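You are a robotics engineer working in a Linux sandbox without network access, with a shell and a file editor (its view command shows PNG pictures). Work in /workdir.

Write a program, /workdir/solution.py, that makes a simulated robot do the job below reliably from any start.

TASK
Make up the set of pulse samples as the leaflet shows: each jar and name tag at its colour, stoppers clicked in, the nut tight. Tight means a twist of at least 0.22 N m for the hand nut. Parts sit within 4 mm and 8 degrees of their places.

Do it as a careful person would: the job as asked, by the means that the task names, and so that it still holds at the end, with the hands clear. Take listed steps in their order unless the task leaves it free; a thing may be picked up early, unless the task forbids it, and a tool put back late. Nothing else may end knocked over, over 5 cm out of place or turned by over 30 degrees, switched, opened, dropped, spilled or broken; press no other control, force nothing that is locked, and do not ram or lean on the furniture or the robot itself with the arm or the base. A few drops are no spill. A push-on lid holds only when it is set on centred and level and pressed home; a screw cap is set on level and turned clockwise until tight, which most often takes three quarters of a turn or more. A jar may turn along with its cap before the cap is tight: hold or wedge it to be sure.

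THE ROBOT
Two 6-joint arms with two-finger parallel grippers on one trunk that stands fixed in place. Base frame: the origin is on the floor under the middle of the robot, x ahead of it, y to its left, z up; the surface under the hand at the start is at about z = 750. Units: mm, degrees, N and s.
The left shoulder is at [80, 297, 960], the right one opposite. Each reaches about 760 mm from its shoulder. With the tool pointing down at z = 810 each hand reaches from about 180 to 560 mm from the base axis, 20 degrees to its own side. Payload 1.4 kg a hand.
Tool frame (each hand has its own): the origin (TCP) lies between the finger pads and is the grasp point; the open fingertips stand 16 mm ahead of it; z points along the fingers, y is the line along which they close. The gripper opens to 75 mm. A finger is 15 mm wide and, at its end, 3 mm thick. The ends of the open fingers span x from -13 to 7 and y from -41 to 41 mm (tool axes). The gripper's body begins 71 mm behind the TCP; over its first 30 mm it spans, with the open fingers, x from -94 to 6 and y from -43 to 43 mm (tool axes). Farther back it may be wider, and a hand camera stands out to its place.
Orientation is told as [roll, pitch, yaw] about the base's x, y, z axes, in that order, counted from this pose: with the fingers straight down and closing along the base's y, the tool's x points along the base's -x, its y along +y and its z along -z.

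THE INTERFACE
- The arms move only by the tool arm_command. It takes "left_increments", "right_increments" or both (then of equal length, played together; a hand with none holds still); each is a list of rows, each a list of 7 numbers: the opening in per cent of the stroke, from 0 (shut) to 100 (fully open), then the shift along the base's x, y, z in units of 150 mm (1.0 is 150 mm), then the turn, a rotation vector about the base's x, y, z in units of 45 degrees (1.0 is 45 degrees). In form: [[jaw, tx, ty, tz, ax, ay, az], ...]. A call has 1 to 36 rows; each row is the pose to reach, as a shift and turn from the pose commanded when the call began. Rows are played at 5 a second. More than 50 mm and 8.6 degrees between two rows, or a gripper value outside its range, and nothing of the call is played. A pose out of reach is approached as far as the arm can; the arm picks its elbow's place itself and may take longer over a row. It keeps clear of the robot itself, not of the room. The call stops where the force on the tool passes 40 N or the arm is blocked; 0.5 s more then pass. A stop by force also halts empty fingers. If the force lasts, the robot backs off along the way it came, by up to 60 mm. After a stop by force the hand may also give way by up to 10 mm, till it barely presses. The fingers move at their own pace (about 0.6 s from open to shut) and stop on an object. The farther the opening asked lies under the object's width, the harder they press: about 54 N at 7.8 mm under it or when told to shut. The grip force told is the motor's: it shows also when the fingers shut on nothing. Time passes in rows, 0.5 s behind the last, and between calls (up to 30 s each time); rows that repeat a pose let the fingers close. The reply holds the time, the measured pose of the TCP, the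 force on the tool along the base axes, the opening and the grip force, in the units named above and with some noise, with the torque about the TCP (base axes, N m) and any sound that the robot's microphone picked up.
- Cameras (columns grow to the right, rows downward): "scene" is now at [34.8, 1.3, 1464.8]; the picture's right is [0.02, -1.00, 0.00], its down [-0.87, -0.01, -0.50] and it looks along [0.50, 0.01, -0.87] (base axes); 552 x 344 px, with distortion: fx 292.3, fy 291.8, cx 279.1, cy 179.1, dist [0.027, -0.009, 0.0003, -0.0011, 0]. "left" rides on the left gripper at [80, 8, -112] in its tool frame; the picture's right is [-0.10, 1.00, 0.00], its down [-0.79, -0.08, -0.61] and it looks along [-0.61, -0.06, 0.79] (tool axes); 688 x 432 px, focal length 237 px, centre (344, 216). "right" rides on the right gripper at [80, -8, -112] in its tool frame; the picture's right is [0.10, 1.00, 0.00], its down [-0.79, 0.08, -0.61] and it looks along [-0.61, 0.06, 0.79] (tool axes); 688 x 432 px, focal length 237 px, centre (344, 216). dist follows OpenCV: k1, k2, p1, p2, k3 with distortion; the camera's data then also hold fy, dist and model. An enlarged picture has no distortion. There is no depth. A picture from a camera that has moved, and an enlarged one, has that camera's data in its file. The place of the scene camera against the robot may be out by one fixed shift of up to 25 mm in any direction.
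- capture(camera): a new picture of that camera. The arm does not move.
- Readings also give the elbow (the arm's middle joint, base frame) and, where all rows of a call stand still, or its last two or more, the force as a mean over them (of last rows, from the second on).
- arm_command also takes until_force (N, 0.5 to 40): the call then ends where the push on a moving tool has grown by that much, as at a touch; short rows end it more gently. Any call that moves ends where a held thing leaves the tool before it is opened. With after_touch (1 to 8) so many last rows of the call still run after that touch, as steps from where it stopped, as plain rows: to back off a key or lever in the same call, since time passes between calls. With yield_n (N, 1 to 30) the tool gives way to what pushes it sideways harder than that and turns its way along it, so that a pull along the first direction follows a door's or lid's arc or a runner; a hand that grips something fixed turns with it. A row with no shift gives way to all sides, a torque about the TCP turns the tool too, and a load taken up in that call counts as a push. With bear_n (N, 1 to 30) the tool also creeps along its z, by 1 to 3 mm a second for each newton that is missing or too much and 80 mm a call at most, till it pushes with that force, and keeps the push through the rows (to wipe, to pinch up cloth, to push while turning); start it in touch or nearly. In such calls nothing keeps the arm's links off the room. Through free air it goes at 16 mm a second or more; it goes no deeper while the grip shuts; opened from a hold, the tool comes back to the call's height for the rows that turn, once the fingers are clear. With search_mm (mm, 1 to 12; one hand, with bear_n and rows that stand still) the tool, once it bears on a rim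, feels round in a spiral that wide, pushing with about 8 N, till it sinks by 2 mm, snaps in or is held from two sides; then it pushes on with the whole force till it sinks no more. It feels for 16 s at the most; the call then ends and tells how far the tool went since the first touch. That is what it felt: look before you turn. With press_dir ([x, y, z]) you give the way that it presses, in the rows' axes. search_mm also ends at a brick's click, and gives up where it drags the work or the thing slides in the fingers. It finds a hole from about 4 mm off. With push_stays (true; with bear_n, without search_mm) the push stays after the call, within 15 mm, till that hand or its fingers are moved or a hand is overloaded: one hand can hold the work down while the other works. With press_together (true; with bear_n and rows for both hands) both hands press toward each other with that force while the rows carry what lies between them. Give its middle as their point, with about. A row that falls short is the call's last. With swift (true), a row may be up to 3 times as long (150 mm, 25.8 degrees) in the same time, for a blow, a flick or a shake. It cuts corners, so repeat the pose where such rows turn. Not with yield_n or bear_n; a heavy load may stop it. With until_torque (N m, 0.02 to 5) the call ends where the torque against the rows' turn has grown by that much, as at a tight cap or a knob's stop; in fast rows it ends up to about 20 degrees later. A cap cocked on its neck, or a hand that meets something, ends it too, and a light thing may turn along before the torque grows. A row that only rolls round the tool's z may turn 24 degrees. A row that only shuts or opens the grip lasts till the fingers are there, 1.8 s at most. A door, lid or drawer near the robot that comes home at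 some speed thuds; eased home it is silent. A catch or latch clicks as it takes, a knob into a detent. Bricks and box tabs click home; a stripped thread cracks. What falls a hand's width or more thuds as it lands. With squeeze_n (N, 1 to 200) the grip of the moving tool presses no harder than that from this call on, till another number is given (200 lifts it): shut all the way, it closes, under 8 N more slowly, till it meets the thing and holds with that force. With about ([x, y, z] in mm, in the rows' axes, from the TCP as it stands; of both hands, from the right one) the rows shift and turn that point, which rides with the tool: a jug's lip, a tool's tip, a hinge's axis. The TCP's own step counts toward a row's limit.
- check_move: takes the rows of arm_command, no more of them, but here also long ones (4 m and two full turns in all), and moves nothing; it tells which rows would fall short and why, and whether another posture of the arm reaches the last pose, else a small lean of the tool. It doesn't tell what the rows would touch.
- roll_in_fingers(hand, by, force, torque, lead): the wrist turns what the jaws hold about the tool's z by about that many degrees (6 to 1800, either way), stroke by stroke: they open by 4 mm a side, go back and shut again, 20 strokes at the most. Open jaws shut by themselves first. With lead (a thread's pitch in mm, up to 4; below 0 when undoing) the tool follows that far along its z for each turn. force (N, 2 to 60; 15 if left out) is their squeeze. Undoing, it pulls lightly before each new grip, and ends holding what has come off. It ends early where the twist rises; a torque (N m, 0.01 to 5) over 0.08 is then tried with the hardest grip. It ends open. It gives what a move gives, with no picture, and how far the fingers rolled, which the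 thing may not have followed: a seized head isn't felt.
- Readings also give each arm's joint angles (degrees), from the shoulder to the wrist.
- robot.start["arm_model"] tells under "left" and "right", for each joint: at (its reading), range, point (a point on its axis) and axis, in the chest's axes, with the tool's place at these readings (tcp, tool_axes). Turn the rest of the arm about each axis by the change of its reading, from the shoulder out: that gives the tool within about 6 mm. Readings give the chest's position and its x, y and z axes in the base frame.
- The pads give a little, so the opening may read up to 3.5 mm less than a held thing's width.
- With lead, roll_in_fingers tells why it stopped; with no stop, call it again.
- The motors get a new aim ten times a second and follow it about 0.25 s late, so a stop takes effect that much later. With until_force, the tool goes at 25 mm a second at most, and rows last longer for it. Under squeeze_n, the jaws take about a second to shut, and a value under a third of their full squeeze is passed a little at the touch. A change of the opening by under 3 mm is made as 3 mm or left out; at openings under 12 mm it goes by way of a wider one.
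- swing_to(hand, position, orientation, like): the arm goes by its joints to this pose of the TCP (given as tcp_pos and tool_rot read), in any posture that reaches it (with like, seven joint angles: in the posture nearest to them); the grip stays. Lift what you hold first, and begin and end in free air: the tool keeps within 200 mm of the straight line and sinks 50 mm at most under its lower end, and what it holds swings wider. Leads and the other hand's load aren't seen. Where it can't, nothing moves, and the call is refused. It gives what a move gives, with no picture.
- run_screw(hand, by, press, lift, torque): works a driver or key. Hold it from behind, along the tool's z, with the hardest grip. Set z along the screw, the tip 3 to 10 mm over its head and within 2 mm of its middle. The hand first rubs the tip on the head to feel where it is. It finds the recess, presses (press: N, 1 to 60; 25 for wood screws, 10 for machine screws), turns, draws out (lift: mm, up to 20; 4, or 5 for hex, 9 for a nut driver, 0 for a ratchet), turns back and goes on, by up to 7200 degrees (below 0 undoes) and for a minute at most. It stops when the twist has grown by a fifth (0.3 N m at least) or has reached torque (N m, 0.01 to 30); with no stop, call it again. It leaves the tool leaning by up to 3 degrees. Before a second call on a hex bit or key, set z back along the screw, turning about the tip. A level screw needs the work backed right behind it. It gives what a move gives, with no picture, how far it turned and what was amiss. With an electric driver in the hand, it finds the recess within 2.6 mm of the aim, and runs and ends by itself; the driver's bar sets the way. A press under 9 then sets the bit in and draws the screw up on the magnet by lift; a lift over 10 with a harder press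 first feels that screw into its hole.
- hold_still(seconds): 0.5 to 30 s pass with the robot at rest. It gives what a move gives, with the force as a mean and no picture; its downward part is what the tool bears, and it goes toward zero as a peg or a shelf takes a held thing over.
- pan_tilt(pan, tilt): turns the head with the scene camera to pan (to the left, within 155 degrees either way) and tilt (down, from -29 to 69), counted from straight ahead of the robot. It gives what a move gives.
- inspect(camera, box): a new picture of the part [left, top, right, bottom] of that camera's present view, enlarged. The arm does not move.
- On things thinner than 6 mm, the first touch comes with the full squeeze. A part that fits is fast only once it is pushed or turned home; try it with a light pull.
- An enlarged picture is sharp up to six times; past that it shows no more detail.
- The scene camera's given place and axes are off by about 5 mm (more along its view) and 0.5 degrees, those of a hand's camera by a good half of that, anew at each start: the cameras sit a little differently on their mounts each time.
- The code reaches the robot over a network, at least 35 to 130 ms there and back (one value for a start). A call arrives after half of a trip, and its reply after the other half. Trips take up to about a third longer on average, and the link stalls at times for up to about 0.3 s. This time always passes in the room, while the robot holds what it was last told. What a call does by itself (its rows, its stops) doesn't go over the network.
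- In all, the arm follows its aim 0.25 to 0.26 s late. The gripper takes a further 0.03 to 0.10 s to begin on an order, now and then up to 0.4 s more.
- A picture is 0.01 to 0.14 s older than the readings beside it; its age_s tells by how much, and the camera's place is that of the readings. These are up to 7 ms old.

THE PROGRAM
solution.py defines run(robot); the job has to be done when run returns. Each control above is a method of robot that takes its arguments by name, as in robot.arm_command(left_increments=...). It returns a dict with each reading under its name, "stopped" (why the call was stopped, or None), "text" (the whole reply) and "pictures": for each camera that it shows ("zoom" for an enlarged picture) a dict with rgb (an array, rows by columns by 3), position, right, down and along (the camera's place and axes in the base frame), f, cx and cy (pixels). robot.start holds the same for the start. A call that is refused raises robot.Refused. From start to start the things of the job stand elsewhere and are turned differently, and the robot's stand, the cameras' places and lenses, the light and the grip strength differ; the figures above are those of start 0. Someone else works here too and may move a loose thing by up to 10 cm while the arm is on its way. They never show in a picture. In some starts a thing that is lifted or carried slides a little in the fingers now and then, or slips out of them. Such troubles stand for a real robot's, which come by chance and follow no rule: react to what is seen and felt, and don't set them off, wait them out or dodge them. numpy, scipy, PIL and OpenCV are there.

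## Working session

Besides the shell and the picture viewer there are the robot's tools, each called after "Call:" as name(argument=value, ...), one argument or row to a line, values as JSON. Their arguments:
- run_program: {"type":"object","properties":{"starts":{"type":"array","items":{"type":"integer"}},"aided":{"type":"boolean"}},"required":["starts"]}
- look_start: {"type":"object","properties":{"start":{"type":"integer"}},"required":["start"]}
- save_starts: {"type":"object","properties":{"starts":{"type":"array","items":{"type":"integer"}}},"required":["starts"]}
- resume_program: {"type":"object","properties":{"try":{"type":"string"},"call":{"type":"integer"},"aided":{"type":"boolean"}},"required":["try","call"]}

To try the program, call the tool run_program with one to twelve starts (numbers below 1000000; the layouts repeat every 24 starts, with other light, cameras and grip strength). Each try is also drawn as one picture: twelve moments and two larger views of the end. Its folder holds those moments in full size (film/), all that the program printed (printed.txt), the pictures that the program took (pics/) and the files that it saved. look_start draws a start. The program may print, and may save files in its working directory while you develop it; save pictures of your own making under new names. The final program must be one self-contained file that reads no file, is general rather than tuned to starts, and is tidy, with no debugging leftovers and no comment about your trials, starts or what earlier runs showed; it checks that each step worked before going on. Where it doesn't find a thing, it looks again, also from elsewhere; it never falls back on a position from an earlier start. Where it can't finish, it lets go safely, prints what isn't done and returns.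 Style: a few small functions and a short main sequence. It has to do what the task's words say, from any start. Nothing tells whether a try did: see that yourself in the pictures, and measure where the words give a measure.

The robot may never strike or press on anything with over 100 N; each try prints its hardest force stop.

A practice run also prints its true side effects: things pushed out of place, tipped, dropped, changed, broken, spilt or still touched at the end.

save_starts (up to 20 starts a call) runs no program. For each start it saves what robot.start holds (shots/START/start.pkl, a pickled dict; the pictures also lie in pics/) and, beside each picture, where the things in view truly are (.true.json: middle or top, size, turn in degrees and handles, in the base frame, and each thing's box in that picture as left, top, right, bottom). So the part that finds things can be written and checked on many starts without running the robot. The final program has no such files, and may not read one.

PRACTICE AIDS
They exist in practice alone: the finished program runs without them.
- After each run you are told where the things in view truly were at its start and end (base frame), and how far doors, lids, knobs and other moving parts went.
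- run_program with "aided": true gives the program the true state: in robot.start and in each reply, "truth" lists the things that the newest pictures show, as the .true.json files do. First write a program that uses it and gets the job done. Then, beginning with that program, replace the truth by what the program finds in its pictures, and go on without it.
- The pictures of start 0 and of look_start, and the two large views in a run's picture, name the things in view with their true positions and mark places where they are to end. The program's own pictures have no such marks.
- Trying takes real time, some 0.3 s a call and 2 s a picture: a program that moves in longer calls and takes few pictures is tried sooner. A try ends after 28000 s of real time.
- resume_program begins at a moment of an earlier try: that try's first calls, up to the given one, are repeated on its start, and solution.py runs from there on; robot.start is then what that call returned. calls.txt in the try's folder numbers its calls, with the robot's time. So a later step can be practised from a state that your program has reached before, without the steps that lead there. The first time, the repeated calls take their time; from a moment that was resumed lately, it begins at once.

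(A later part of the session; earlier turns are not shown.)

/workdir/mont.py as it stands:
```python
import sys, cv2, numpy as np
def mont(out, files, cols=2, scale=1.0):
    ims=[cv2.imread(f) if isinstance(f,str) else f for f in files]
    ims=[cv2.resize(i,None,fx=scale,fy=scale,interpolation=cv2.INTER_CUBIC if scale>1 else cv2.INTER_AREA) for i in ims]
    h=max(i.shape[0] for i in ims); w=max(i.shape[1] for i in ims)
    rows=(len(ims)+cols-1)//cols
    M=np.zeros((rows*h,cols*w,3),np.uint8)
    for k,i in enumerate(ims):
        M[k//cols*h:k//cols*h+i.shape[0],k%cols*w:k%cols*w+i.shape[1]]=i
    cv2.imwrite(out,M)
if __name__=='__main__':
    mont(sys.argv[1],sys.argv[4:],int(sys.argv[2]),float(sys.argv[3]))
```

View /workdir/tmp/a.png

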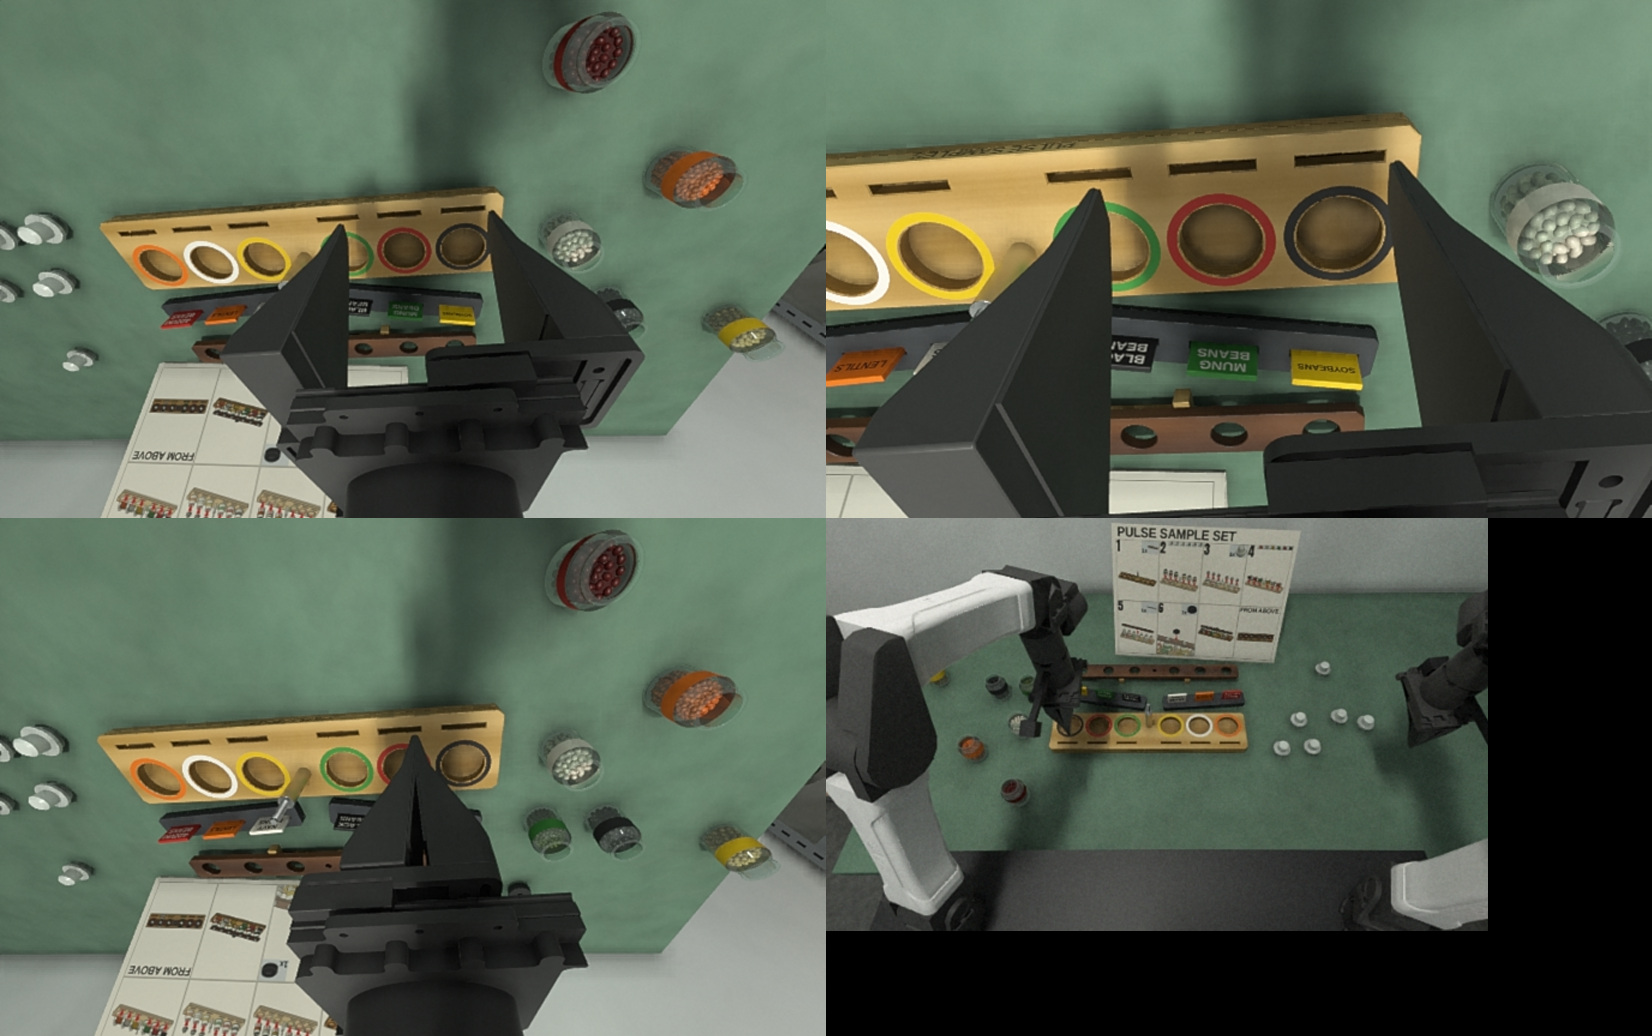

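```bash
cd /workdir; cat > kin.py <<'EOF'
import numpy as np
from scipy.spatial.transform import Rotation as Rot
DOWN=np.diag([-1.,1.,-1.])
J=[0,1,3,4,5,6]
def rv(v): return Rot.from_rotvec(v).as_matrix()
def logr(R): return Rot.from_matrix(R).as_rotvec()
def from_rpy(a): return Rot.from_euler('xyz',a,degrees=True).as_matrix()@DOWN
def to_rpy(R): return Rot.from_matrix(R@DOWN).as_euler('xyz',degrees=True)
def pose(R,p):
    T=np.eye(4); T[:3,:3]=R; T[:3,3]=p; return T
class Kin:
    def __init__(s,start,hand):
        m=start['arm_model'][hand]
        C=np.array(start['chest axes']).T; c=np.array(start['chest position'])
        s.q0=np.radians(np.array(m['at'])[J]); s.lim=np.radians(np.array(m['range'])[J])
        s.pt=np.array(m['point'])[J]@C.T+c
        a=np.array(m['axis'])[J]@C.T; s.ax=a/np.linalg.norm(a,axis=1)[:,None]
        s.T0=pose(Rot.from_matrix(C@np.array(m['tool_axes']).T).as_matrix(),C@np.array(m['tcp'])+c)
    def fk(s,q,full=False):
        T=np.eye(4); A=[];P=[];Ts=[]
        for a,p,d in zip(s.ax,s.pt,q-s.q0):
            A.append(T[:3,:3]@a); P.append(T[:3,:3]@p+T[:3,3])
            R=rv(a*d); T=T@pose(R,p-R@p); Ts.append(T)
        T=T@s.T0
        if not full: return T
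        A=np.array(A);P=np.array(P)
        return T,np.vstack([np.cross(A,T[:3,3]-P).T,A.T]),A,P
    def ik(s,T,q):
        q=q.copy()
        for _ in range(50):
            X,Jm,_,_=s.fk(q,True)
            e=np.r_[T[:3,3]-X[:3,3],200*logr(T[:3,:3]@X[:3,:3].T)]
            if np.abs(e).max()<1e-3: break
            Jm=Jm*np.array([1,1,1,200,200,200])[:,None]
            d=np.linalg.solve(Jm.T@Jm+4*np.eye(6),Jm.T@e)
            q=np.clip(q+d/max(1,np.abs(d).max()/0.3),s.lim[:,0],s.lim[:,1])
        return q,np.abs(e).max()
def rq(r,h): return np.radians(np.array(r[h+'_joint angles'])[J])
def rT(r,h): return pose(from_rpy(r[h+'_tool_rot']),r[h+'_tcp_pos'])
def rows_to(A,B,jaw,step=30,ang=6,hold=0):
    d=B[:3,3]-A[:3,3]; w=np.degrees(logr(B[:3,:3]@A[:3,:3].T))
    n=int(max(1,np.ceil(np.linalg.norm(d)/step),np.ceil(np.linalg.norm(w)/ang)))
    return [[jaw,*(d*min(1,k/n)/150),*(w*min(1,k/n)/45)] for k in range(1,n+1+hold)]
EOF
cat > solution.py <<'EOF'
import sys; sys.path.insert(0,'/workdir')
import numpy as np, pickle
from kin import *
np.set_printoptions(precision=2,suppress=True,linewidth=200)
def run(robot):
    log=[]
    for h,sg in (('left',1),('right',-1)):
        K=Kin(robot.start,h); q=K.q0
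        C=pose(from_rpy([0,0,0]),[330,200*sg,930])
        r=robot.swing_to(hand=h,position=list(C[:3,3]),orientation=[0,0,0])
        def show(tag,r):
            qc,e=K.ik(C,rq(r,h)); T=rT(r,h); qm,_=K.ik(T,rq(r,h))
            print(f"{tag:10s} t{r['time']:.1f} cmd-read",np.degrees(qc-qm),'q',np.degrees(qm),'fkerr',np.abs(np.degrees(qm-rq(r,h))).max().round(2),'dp',T[:3,3]-C[:3,3],'F',r[h+'_force'])
            log.append((h,tag,C.copy(),{k:v for k,v in r.items() if k!='pictures'}))
        show('swing',r)
        for k in range(3): show('hold',robot.hold_still(seconds=1))
        def go(tag,B,**kw):
            nonlocal C
            rows=rows_to(C,B,100,**kw); C=B
            show(tag,robot.arm_command(**{h+'_increments':rows}))
        go('still',C,hold=3)
        q,_=K.ik(C,q)
        for s in (1,-1):
            for k in range(12):
                q=q+s*np.radians([.25,.25,-.25,.7,.7,.7]); go('step%+d'%s,K.fk(q))
            show('hold',robot.hold_still(seconds=2))
        for s in (1,-1):
            q=q+s*np.radians([8,8,-8,15,15,15]); go('big%+d'%s,K.fk(q))
            for k in range(3): show('hold',robot.hold_still(seconds=.5))
        robot.swing_to(hand=h,position=[300,400*sg,960],orientation=[0,0,0])
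    pickle.dump(log,open('log.pkl','wb'))
EOF
```

```text
(no output)
```

Call:
run_program(
  starts=[0],
)

```text
start 0: the program ran to its end; ended at 86 s after 80 calls; force stops 0; side effects: none; picture: runs/005_start0/film.png
truly, at the start (base frame, mm): black sample jar middle [562.0, 396.0, 781.0], turned -13.0 degrees; black name tag middle [535.0, 73.0, 772.0], turned -100.0 degrees; red sample jar middle [294.0, 300.0, 781.0], turned 163.0 degrees; red name tag middle [543.0, -168.0, 772.0], turned -86.0 degrees; green sample jar middle [560.0, 317.0, 781.0], turned -130.0 degrees; green name tag middle [546.0, 138.0, 772.0], turned -100.0 degrees; yellow sample jar middle [604.0, 558.0, 781.0], turned 9.0 degrees; yellow name tag middle [557.0, 203.0, 772.0], turned -100.0 degrees; white sample jar middle [454.0, 320.0, 781.0], turned -173.0 degrees; white name tag middle [533.0, -36.0, 772.0], turned -86.0 degrees; orange sample jar middle [395.0, 412.0, 781.0], turned -101.0 degrees; orange name tag middle [538.0, -102.0, 772.0], turned -86.0 degrees; keeper bar middle [621.0, 18.0, 769.0], turned -90.0 degrees; small stopper middle [404.0, -270.0, 765.0], turned 65.0 degrees; small stopper middle [408.0, -339.0, 765.0], turned 80.0 degrees; small stopper middle [481.0, -323.0, 765.0], turned 33.0 degrees
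truly, at the end (base frame, mm): black sample jar middle [562.0, 396.0, 781.0], turned -13.0 degrees; black name tag middle [535.0, 73.0, 772.0], turned -100.0 degrees; red sample jar middle [294.0, 300.0, 781.0], turned 163.0 degrees; red name tag middle [543.0, -168.0, 772.0], turned -86.0 degrees; green sample jar middle [560.0, 317.0, 781.0], turned -130.0 degrees; green name tag middle [546.0, 138.0, 772.0], turned -100.0 degrees; yellow sample jar middle [604.0, 558.0, 781.0], turned 9.0 degrees; yellow name tag middle [557.0, 203.0, 772.0], turned -100.0 degrees; white sample jar middle [454.0, 320.0, 781.0], turned -173.0 degrees; white name tag middle [533.0, -36.0, 772.0], turned -86.0 degrees; orange sample jar middle [395.0, 412.0, 781.0], turned -101.0 degrees; orange name tag middle [538.0, -102.0, 772.0], turned -86.0 degrees; keeper bar middle [621.0, 18.0, 769.0], turned -90.0 degrees; small stopper middle [404.0, -270.0, 765.0], turned 65.0 degrees; small stopper middle [408.0, -339.0, 765.0], turned 80.0 degrees; small stopper middle [481.0, -323.0, 765.0], turned 33.0 degrees
7 -1.02 -1.06] q [19.76 15.21 99.31 70.62 95.22 22.92] fkerr 0.11 dp [-2.89 -0.36 -0.09] F [2.4, 1.9, 1.0]
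step-1     t68.3 cmd-read [-0.53 -0.55  0.37 -0.82 -0.93 -1.02] q [19.45 15.31 99.23 69.96 94.43 22.18] fkerr 0.07 dp [-1.72  0.01 -0.59] F [3.7, 3.0, 0.8]
step-1     t69.1 cmd-read [-0.37 -0.83  0.62 -1.21 -0.81 -1.  ] q [19.04 15.34 99.22 69.65 93.61 21.45] fkerr 0.06 dp [-2.07 -0.52 -0.64] F [3.5, 1.9, 1.9]
step-1     t69.9 cmd-read [-0.42 -1.03  0.78 -1.12 -0.86 -0.98] q [18.84 15.3  99.32 68.86 92.96 20.73] fkerr 0.07 dp [-1.14 -0.13 -1.22] F [5.1, 3.0, 1.7]
step-1     t70.7 cmd-read [-0.5  -1.25  0.48 -0.8  -0.93 -0.81] q [18.67 15.26 99.86 67.85 92.33 19.86] fkerr 0.07 dp [-1.54 -0.13 -3.54] F [5.3, 2.5, 0.3]
step-1     t71.5 cmd-read [-0.68 -1.34  0.58 -0.87 -1.13 -0.93] q [ 18.6   15.1  100.02  67.22  91.83  19.28] fkerr 0.1 dp [-1.56  0.28 -3.7 ] F [4.8, 2.9, 1.2]
step-1     t72.3 cmd-read [-0.46 -1.56  0.78 -0.93 -1.01 -0.86] q [ 18.13  15.08 100.06  66.58  91.01  18.52] fkerr 0.08 dp [-0.7 -0.2 -4. ] F [4.9, 3.5, 1.2]
hold       t75.0 cmd-read [-0.41 -1.41  0.69 -0.82 -0.86 -0.61] q [ 18.08  14.92 100.16  66.47  90.86  18.26] fkerr 0.06 dp [-0.7 -0.2 -3.7] F [5.5, 3.7, 1.1]
big+1      t76.4 cmd-read [ 0.46  0.98 -1.4   2.1   1.74  1.87] q [ 25.21  20.53  94.25  78.54 103.25  30.78] fkerr 0.05 dp [ 0.22  2.04 -3.05] F [-4.9, -4.0, -1.5]
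hold       t77.5 cmd-read [ 0.44  1.07 -1.48  1.45  1.03  0.91] q [ 25.23  20.44  94.33  79.19 103.97  31.74] fkerr 0.13 dp [-1.48 -0.26 -1.85] F [-5.0, -2.9, -0.8]
hold       t78.6 cmd-read [ 0.43  1.05 -1.43  1.42  1.03  0.9 ] q [ 25.24  20.47  94.27  79.23 103.96  31.75] fkerr 0.07 dp [-1.38 -0.16 -1.75] F [-4.5, -2.3, -1.6]
hold       t79.7 cmd-read [ 0.43  1.05 -1.43  1.42  1.03  0.9 ] q [ 25.24  20.47  94.27  79.23 103.96  31.75] fkerr 0.07 dp [-1.38 -0.16 -1.75] F [-4.8, -4.0, -1.6]
big-1      t81.1 cmd-read [-0.44 -1.41  0.92 -1.66 -1.89 -1.74] q [18.11 14.93 99.93 67.3  91.89 19.4 ] fkerr 0.07 dp [-2.  -2.8 -2.4] F [5.8, 2.9, 1.5]
hold       t82.2 cmd-read [-0.4  -1.19  0.36 -0.46 -0.73 -0.6 ] q [ 18.07  14.71 100.48  66.11  90.73  18.26] fkerr 0.11 dp [-0.8  0.1 -4.1] F [5.6, 3.2, 1.2]
hold       t83.3 cmd-read [-0.41 -1.17  0.33 -0.46 -0.73 -0.61] q [ 18.08  14.69 100.51  66.1   90.73  18.26] fkerr 0.09 dp [-0.9  0.1 -4.1] F [4.5, 3.2, 0.5]
hold       t84.4 cmd-read [-0.38 -1.16  0.32 -0.45 -0.73 -0.68] q [ 18.05  14.68 100.52  66.1   90.73  18.33] fkerr 0.08 dp [-0.9  0.  -4.1] F [5.8, 3.2, 0.6]
```

```bash
cd /workdir; head -40 runs/005_start0/printed.txt | sed -e 's/fkerr [0-9.]*//' | cut -c1-190
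```

```text
swing      t0.9 cmd-read [ 0.1   0.5  -1.39 -1.23 -0.12  1.71] q [ 17.57  12.97 102.29  66.85  90.13  15.98]  dp [-11.    5.7  -1.6] F [-4.7, 1.4, -2.7]
hold       t2.5 cmd-read [ 0.03  0.53 -1.15 -0.46 -0.09  0.84] q [ 17.64  12.94 102.05  66.08  90.1   16.86]  dp [-6.9  3.3 -1.3] F [-4.2, 1.4, -1.8]
hold       t4.1 cmd-read [ 0.06  0.5  -1.09 -0.49 -0.09  0.76] q [ 17.61  12.97 101.99  66.11  90.1   16.93]  dp [-6.7  3.3 -1.2] F [-4.5, 1.3, -1.3]
hold       t5.7 cmd-read [ 0.04  0.55 -1.1  -0.42 -0.12  0.74] q [ 17.63  12.93 102.    66.05  90.12  16.95]  dp [-6.5  3.2 -1.1] F [-3.8, 1.6, -2.2]
still      t7.1 cmd-read [ 0.03  0.52 -1.05 -0.45 -0.12  0.73] q [ 17.65  12.95 101.95  66.08  90.12  16.96]  dp [-6.4  3.1 -1. ] F [-3.7, 1.6, -1.8]
step+1     t8.0 cmd-read [ 0.23  0.7  -1.11  0.11  0.49  0.98] q [ 17.69  13.03 101.76  66.22  90.21  17.41]  dp [-4.56  1.92 -0.7 ] F [-5.5, 2.0, -2.7]
step+1     t8.8 cmd-read [ 0.41  0.95 -1.03  0.67  0.82  1.11] q [ 17.77  13.02 101.44  66.36  90.58  17.99]  dp [-1.84  1.03  0.36] F [-5.4, 2.5, -2.6]
step+1     t9.7 cmd-read [ 0.47  1.   -1.05  0.78  0.56  0.82] q [ 17.95  13.22 101.2   66.95  91.54  18.97]  dp [-1.14  1.73  0.38] F [-5.8, 2.8, -2.9]
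step+1     t10.5 cmd-read [ 0.69  0.88 -0.93  0.64  0.72  1.09] q [ 17.98  13.6  100.83  67.79  92.09  19.41]  dp [-0.97  2.51  0.36] F [-6.1, 3.6, -2.3]
step+1     t11.3 cmd-read [ 0.67  1.07 -1.03  0.7   0.89  1.11] q [ 18.25  13.66 100.68  68.42  92.61  20.08]  dp [-1.32  1.99  0.81] F [-5.3, 3.3, -2.1]
step+1     t12.1 cmd-read [ 0.6   1.3  -1.34  0.77  0.71  0.98] q [ 18.57  13.67 100.75  69.06  93.5   20.92]  dp [-2.39  2.45  0.71] F [-5.6, 5.1, -2.1]
step+1     t12.9 cmd-read [ 0.58  1.3  -1.37  1.01  0.87  0.99] q [ 18.84  13.92 100.52  69.52  94.03  21.6 ]  dp [-1.79  1.6   0.38] F [-4.9, 3.3, -2.4]
step+1     t13.8 cmd-read [ 0.68  1.34 -1.4   1.02  0.91  0.93] q [ 18.99  14.13 100.3   70.2   94.7   22.37]  dp [-1.71  1.94  0.41] F [-5.0, 3.9, -1.8]
step+1     t14.6 cmd-read [ 0.4   1.18 -1.52  1.05  0.64  0.66] q [ 19.52  14.55 100.17  70.87  95.66  23.33]  dp [-2.46  1.38 -0.8 ] F [-5.3, 3.7, -2.3]
step+1     t15.4 cmd-read [ 0.65  1.43 -1.76  1.31  0.79  0.83] q [ 19.53  14.54 100.16  71.31  96.21  23.86]  dp [-2.24  2.2  -0.75] F [-5.9, 2.6, -1.2]
step+1     t16.2 cmd-read [ 0.41  1.47 -1.66  1.17  0.76  0.61] q [20.01 14.75 99.81 72.15 96.94 24.78]  dp [-2.64  1.12 -0.13] F [-5.4, 3.9, -1.4]
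step+1     t17.0 cmd-read [ 0.45  1.12 -1.29  0.95  0.71  0.66] q [20.22 15.35 99.19 73.08 97.69 25.43]  dp [-1.87  1.23 -0.25] F [-4.7, 4.4, -2.6]
hold       t19.6 cmd-read [ 0.38  1.1  -1.21  0.79  0.55  0.48] q [20.29 15.38 99.12 73.24 97.85 25.61]  dp [-2.07  1.33  0.05] F [-3.5, 2.9, -1.0]
step-1     t20.4 cmd-read [ 0.15  0.85 -0.96  0.12 -0.06 -0.19] q [20.27 15.37 99.11 73.2  97.77 25.59]  dp [-3.24  2.02  0.57] F [-3.0, 2.8, -1.0]
step-1     t21.2 cmd-read [ 0.07  0.66 -0.76 -0.49 -0.59 -0.81] q [20.1  15.31 99.16 73.12 97.59 25.5 ]  dp [-4.34  3.2   1.05] F [-3.3, 1.6, -1.6]
step-1     t22.1 cmd-read [-0.16  0.4  -0.54 -0.87 -0.9  -0.97] q [20.09 15.32 99.19 72.79 97.21 24.96]  dp [-4.96  3.08  1.  ] F [-4.1, 0.6, -0.1]
step-1     t22.9 cmd-read [-0.25  0.25 -0.39 -0.39 -0.76 -0.87] q [19.92 15.22 99.29 71.62 96.36 24.17]  dp [-2.81  1.44  0.21] F [1.2, -0.5, 0.4]
step-1     t23.7 cmd-read [-0.49 -0.05 -0.04 -0.53 -0.98 -1.15] q [19.92 15.28 99.19 71.06 95.88 23.74]  dp [-2.09  0.4   0.08] F [-0.7, -1.2, 0.5]
step-1     t24.5 cmd-read [-0.62 -0.23  0.18 -0.75 -0.75 -0.89] q [19.8  15.2  99.23 70.57 94.96 22.78]  dp [-2.49 -0.65  0.21] F [1.5, -1.6, -0.2]
step-1     t25.3 cmd-read [-0.72 -0.53  0.45 -1.14 -0.95 -1.01] q [19.64 15.25 99.21 70.27 94.45 22.2 ]  dp [-2.92 -0.51  0.11] F [-0.4, -1.3, -0.4]
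step-1     t26.1 cmd-read [-0.62 -0.75  0.76 -0.82 -0.94 -0.95] q [19.29 15.23 99.14 69.25 93.74 21.45]  dp [-0.17 -0.99 -0.24] F [2.0, -1.8, 0.9]
step-1     t26.9 cmd-read [-0.69 -0.97  0.69 -0.57 -0.85 -1.06] q [19.11 15.19 99.46 68.29 92.95 20.85]  dp [ 0.16 -1.87 -1.72] F [5.0, -3.8, 0.8]
step-1     t27.7 cmd-read [-0.62 -1.14  0.81 -0.84 -0.96 -1.13] q [18.79 15.12 99.59 67.86 92.36 20.22]  dp [-0.24 -1.07 -1.94] F [4.7, -3.2, 0.3]
step-1     t28.6 cmd-read [-0.56 -1.45  1.11 -0.95 -0.72 -1.01] q [18.48 15.17 99.54 67.28 91.43 19.4 ]  dp [ 0.44 -1.68 -2.2 ] F [4.6, -4.0, 0.7]
step-1     t29.4 cmd-read [-0.82 -1.62  0.94 -0.92 -0.94 -1.22] q [18.49 15.09 99.96 66.54 90.94 18.91]  dp [-0.6 -2.2 -3.7] F [6.3, -2.9, 0.8]
hold       t32.0 cmd-read [-0.76 -1.6   0.9  -0.83 -0.75 -1.06] q [ 18.44  15.07 100.    66.45  90.75  18.75]  dp [-0.5 -2.4 -3.8] F [5.5, -3.4, 0.8]
big+1      t33.4 cmd-read [ 0.35  1.2  -1.59  1.97  1.6   1.52] q [ 25.33  20.28  94.49  78.65 103.4   31.17]  dp [-0.96 -1.88 -2.46] F [-4.8, 4.4, -0.5]
hold       t34.5 cmd-read [ 0.27  1.23 -1.5   1.16  0.91  0.72] q [ 25.4   20.24  94.41  79.47 104.09  31.97]  dp [-2.66  0.22 -0.76] F [-5.4, 3.8, -2.8]
hold       t35.6 cmd-read [ 0.26  1.2  -1.46  1.14  0.91  0.71] q [ 25.41  20.27  94.37  79.48 104.09  31.98]  dp [-2.56  0.12 -0.76] F [-5.2, 3.2, -1.8]
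hold       t36.7 cmd-read [ 0.26  1.17 -1.42  1.13  0.92  0.7 ] q [ 25.42  20.3   94.33  79.49 104.09  31.99]  dp [-2.46  0.02 -0.76] F [-4.7, 4.3, -0.9]
big-1      t38.1 cmd-read [-0.34 -1.42  0.95 -1.39 -1.69 -1.45] q [18.01 14.89 99.95 67.01 91.69 19.14]  dp [-0.8  2.5 -2.5] F [5.4, -2.2, 1.2]
hold       t39.2 cmd-read [-0.25 -1.37  0.81 -0.58 -0.57 -0.55] q [ 17.92  14.84 100.09  66.2   90.58  18.24]  dp [ 0.9 -0.3 -3.2] F [5.8, -2.6, 0.5]
hold       t40.4 cmd-read [-0.24 -1.34  0.76 -0.55 -0.57 -0.54] q [ 17.91  14.82 100.15  66.17  90.58  18.23]  dp [ 0.8 -0.2 -3.3] F [6.4, -2.6, 0.6]
hold       t41.5 cmd-read [-0.25 -1.32  0.73 -0.54 -0.57 -0.55] q [ 17.92  14.8  100.17  66.17  90.58  18.24]  dp [ 0.7 -0.2 -3.3] F [4.9, -3.1, 1.2]
swing      t44.0 cmd-read [-0.04  0.59 -0.41 -1.17  0.16  2.86] q [ 17.71  12.92 101.26  66.82  89.84  14.79]  dp [-6.5 -3.6  2.2] F [-3.4, -0.7, 0.0]
```

```bash
cd /workdir; cat > solution.py <<'EOF'
import sys; sys.path.insert(0,'/workdir')
import numpy as np, pickle
from kin import *
np.set_printoptions(precision=2,suppress=True,linewidth=200)
def aim(p,h,tilt,yaw,roll=0):
    """tool leaning outward by tilt along the arm's direction, closing axis yawed by yaw from there"""
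    b=np.array([60,300 if h=='left' else -300]); az=np.arctan2(p[1]-b[1],p[0]-b[0])
    return pose(rv([0,0,az])@rv([np.radians(roll),0,0])@rv([0,-np.radians(tilt),0])@rv([0,0,np.radians(yaw)])@DOWN,p)
def run(robot):
    log=[]
    rng=np.random.default_rng(1)
    for h,sg in (('left',1),('right',-1)):
        K=Kin(robot.start,h); q=K.q0
        C=pose(from_rpy([0,0,0]),[330,200*sg,930])
        r=robot.swing_to(hand=h,position=list(C[:3,3]),orientation=[0,0,0])
        n=0
        while n<24:
            p=np.array([rng.uniform(300,470),sg*rng.uniform(-80,220),rng.uniform(880,960)])
            B=aim(p,h,rng.uniform(-5,35),rng.uniform(-50,50)+sg*20,rng.uniform(-15,15))
            qq,e=K.ik(B,q)
            if e>.01 or qq[2]<np.radians(25): continue
            n+=1; q=qq
            rows=rows_to(C,B,0,hold=5); C=B
            r=robot.arm_command(**{h+'_increments':rows})
            c=robot.capture(camera=h)
            log.append((h,C.copy(),{k:v for k,v in r.items() if k!='pictures'},c['pictures'][h]))
        robot.swing_to(hand=h,position=[200,500*sg,1000],orientation=[0,0,sg*50])
    robot.capture(camera='scene')
    pics=[]
    for box in ([180,150,270,205],[230,150,320,205],[275,150,365,205],[195,110,285,165],[270,110,360,165],[150,85,240,140],[130,195,220,250],[90,150,180,205],[110,110,200,165],[360,150,450,205]):
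        pics.append(robot.inspect(camera='scene',box=box)['pictures']['zoom'])
    pickle.dump((log,pics,robot.start),open('log.pkl','wb'))
EOF
```

```text
(no output)
```

Call:
run_program(
  starts=[0],
)

```text
start 0: the program ran to its end; ended at 169 s after 111 calls; force stops 0; side effects: none; picture: runs/006_start0/film.png
truly, at the start (base frame, mm): black sample jar middle [562.0, 396.0, 781.0], turned -13.0 degrees; black name tag middle [535.0, 73.0, 772.0], turned -100.0 degrees; red sample jar middle [294.0, 300.0, 781.0], turned 163.0 degrees; red name tag middle [543.0, -168.0, 772.0], turned -86.0 degrees; green sample jar middle [560.0, 317.0, 781.0], turned -130.0 degrees; green name tag middle [546.0, 138.0, 772.0], turned -100.0 degrees; yellow sample jar middle [604.0, 558.0, 781.0], turned 9.0 degrees; yellow name tag middle [557.0, 203.0, 772.0], turned -100.0 degrees; white sample jar middle [454.0, 320.0, 781.0], turned -173.0 degrees; white name tag middle [533.0, -36.0, 772.0], turned -86.0 degrees; orange sample jar middle [395.0, 412.0, 781.0], turned -101.0 degrees; orange name tag middle [538.0, -102.0, 772.0], turned -86.0 degrees; keeper bar middle [621.0, 18.0, 769.0], turned -90.0 degrees; small stopper middle [404.0, -270.0, 765.0], turned 65.0 degrees; small stopper middle [408.0, -339.0, 765.0], turned 80.0 degrees; small stopper middle [481.0, -323.0, 765.0], turned 33.0 degrees
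truly, at the end (base frame, mm): black sample jar middle [562.0, 396.0, 781.0], turned -13.0 degrees; black name tag middle [535.0, 73.0, 772.0], turned -100.0 degrees; red sample jar middle [294.0, 300.0, 781.0], turned 163.0 degrees; red name tag middle [543.0, -168.0, 772.0], turned -86.0 degrees; green sample jar middle [560.0, 317.0, 781.0], turned -130.0 degrees; green name tag middle [546.0, 138.0, 772.0], turned -100.0 degrees; yellow sample jar middle [604.0, 558.0, 781.0], turned 9.0 degrees; yellow name tag middle [557.0, 203.0, 772.0], turned -100.0 degrees; white sample jar middle [454.0, 320.0, 781.0], turned -173.0 degrees; white name tag middle [533.0, -36.0, 772.0], turned -86.0 degrees; orange sample jar middle [395.0, 412.0, 781.0], turned -101.0 degrees; orange name tag middle [538.0, -102.0, 772.0], turned -86.0 degrees; keeper bar middle [621.0, 18.0, 769.0], turned -90.0 degrees; small stopper middle [404.0, -270.0, 765.0], turned 65.0 degrees; small stopper middle [408.0, -339.0, 765.0], turned 80.0 degrees; small stopper middle [481.0, -323.0, 765.0], turned 33.0 degrees
```

```bash
cd /workdir; cp solution.py tmp/collect1.py; python3 - <<'EOF'
import pickle,cv2,numpy as np
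from mont import mont
log,pics,st=pickle.load(open('runs/006_start0/log.pkl','rb'))
mont('tmp/a.png',[l[3]['rgb'][:,:,::-1] for l in log[:6]+log[24:30]],4,0.6)
mont('tmp/b.png',[p['rgb'][:,:,::-1] for p in [pics[1],pics[3]]+pics[5:9]],3,1)
EOF
```

```text
(no output)
```

View /workdir/tmp/a.png

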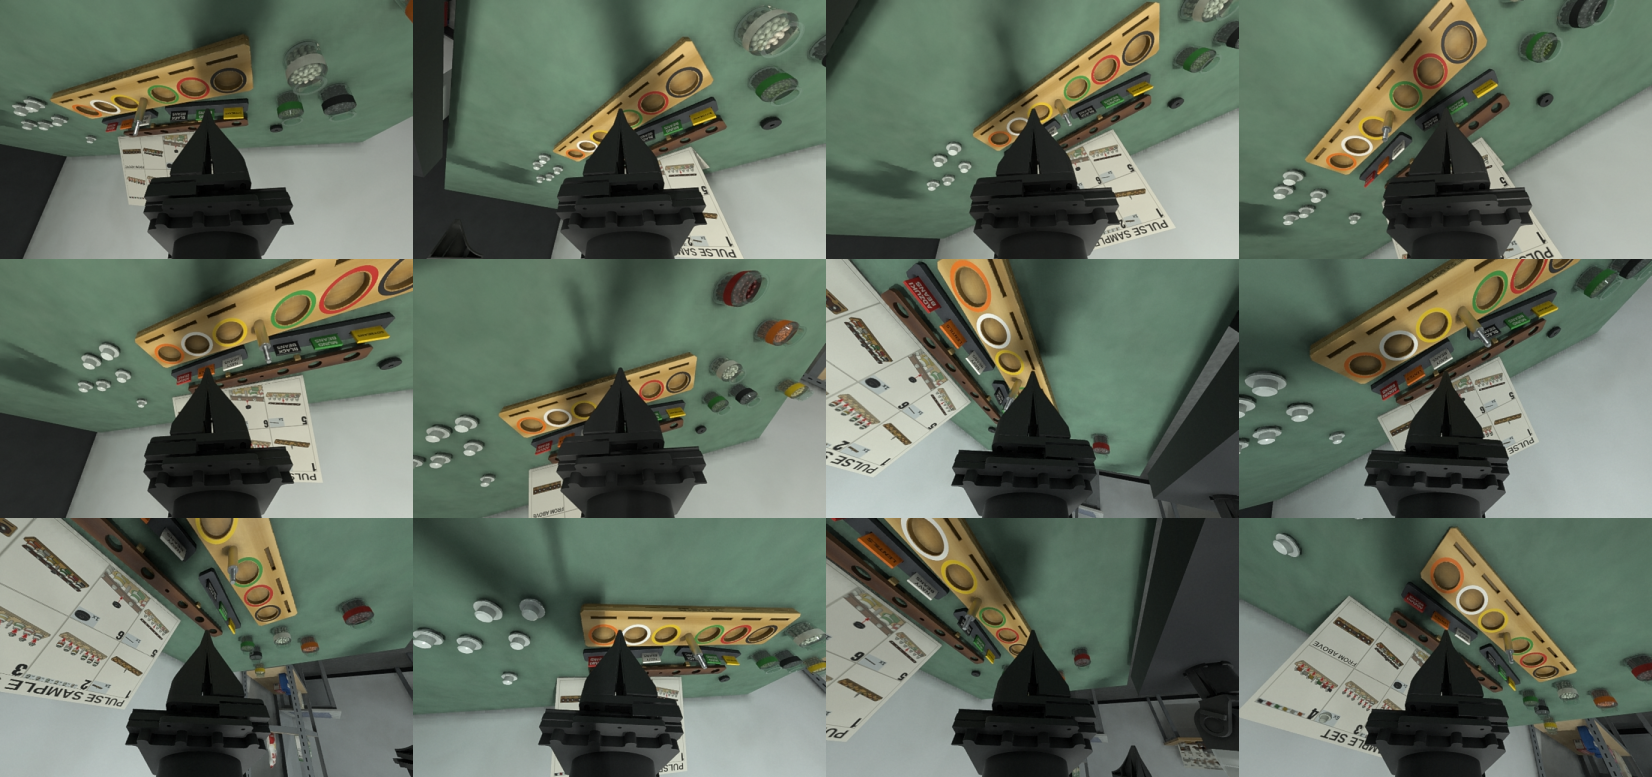

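View /workdir/tmp/b.png

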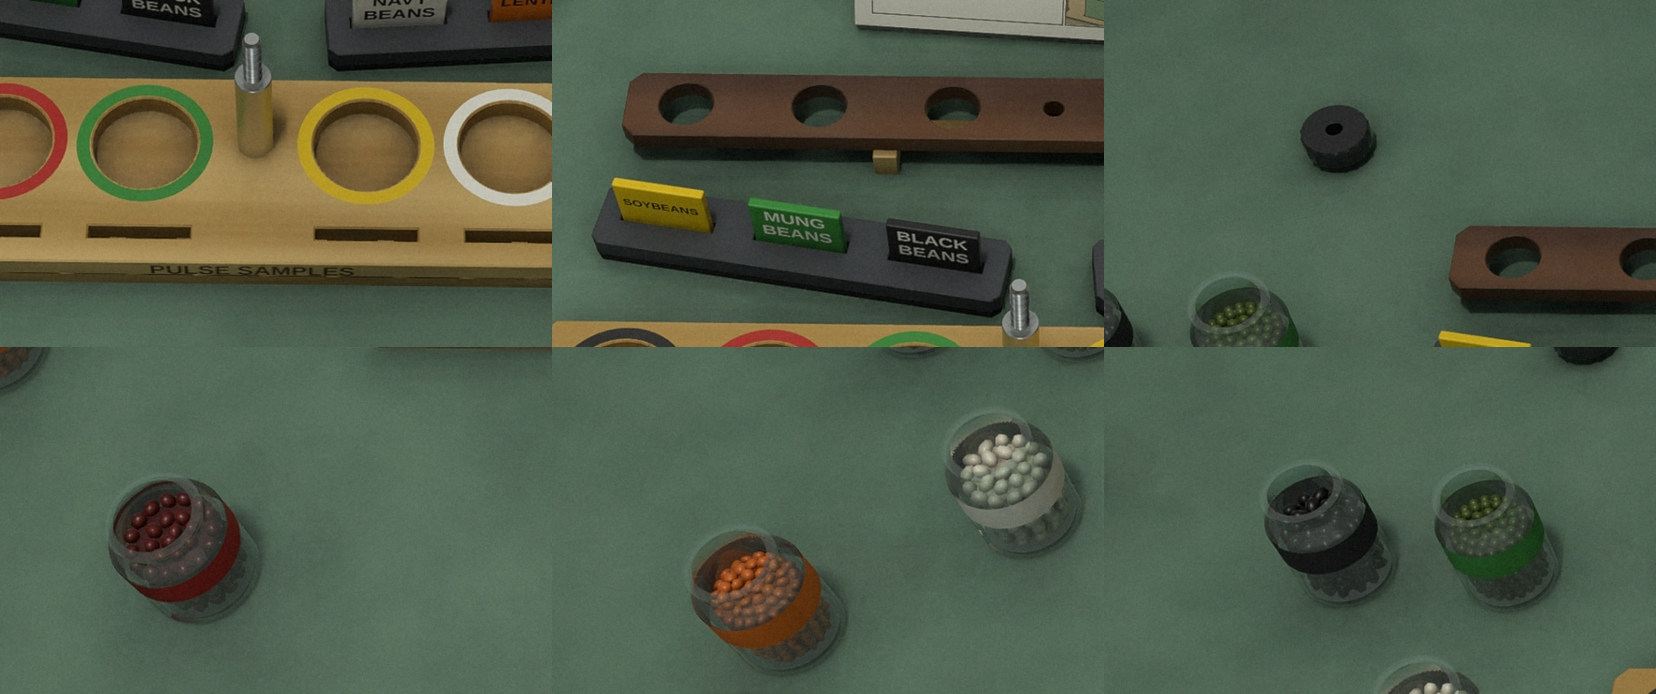

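```bash
cd /workdir; cat > vis.py <<'EOF'
import numpy as np, cv2
from kin import *
def camT(p): return pose(Rot.from_matrix(np.c_[p['right'],p['down'],p['along']]).as_matrix(),p['position'])
def inv(T): return pose(T[:3,:3].T,-T[:3,:3].T@T[:3,3])
def app(T,P): return P@T[:3,:3].T+T[:3,3]
def proj(p,Pc):
    z=np.maximum(Pc[...,2],1e-3); x=Pc[...,0]/z; y=Pc[...,1]/z
    if 'dist' in p:
        k1,k2,p1,p2,k3=p['dist']; r=x*x+y*y; g=1+k1*r+k2*r*r+k3*r**3
        x,y=x*g+2*p1*x*y+p2*(r+2*x*x),y*g+p1*(r+2*y*y)+2*p2*x*y
    return np.stack([x*p['f']+p['cx'],y*p.get('fy',p['f'])+p['cy']],-1)
def rectify(p,Tc,x0,x1,y0,y1,z,s):
    """view from above, robot at the bottom; Tc: model->camera"""
    X,Y=np.meshgrid(np.arange(x1,x0,-1/s),np.arange(y1,y0,-1/s),indexing='ij')
    uv=proj(p,app(Tc,np.stack([X,Y,X*0+z],-1))).astype(np.float32)
    return cv2.remap(p['rgb'],uv[...,0],uv[...,1],cv2.INTER_CUBIC)
EOF
python3 - <<'EOF'
import pickle
from vis import *
log,pics,st=pickle.load(open('runs/006_start0/log.pkl','rb'))
ims=[rectify(p,inv(camT(p)),360,500,-240,270,768,3.2) for p in pics[:3]]
im=np.max(ims,axis=0)
for x in range(360,500,20): cv2.putText(im,str(x),(0,int((500-x)*3.2)),0,.4,(255,255,255)); cv2.line(im,(30,int((500-x)*3.2)),(45,int((500-x)*3.2)),(255,255,255))
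for y in range(-240,270,20): cv2.putText(im,str(y),(int((270-y)*3.2),10),0,.35,(255,255,255));cv2.line(im,(int((270-y)*3.2),10),(int((270-y)*3.2),25),(255,255,255))
cv2.imwrite('tmp/a.png',im[:,:,::-1])
EOF
```

```text
(no output)
```

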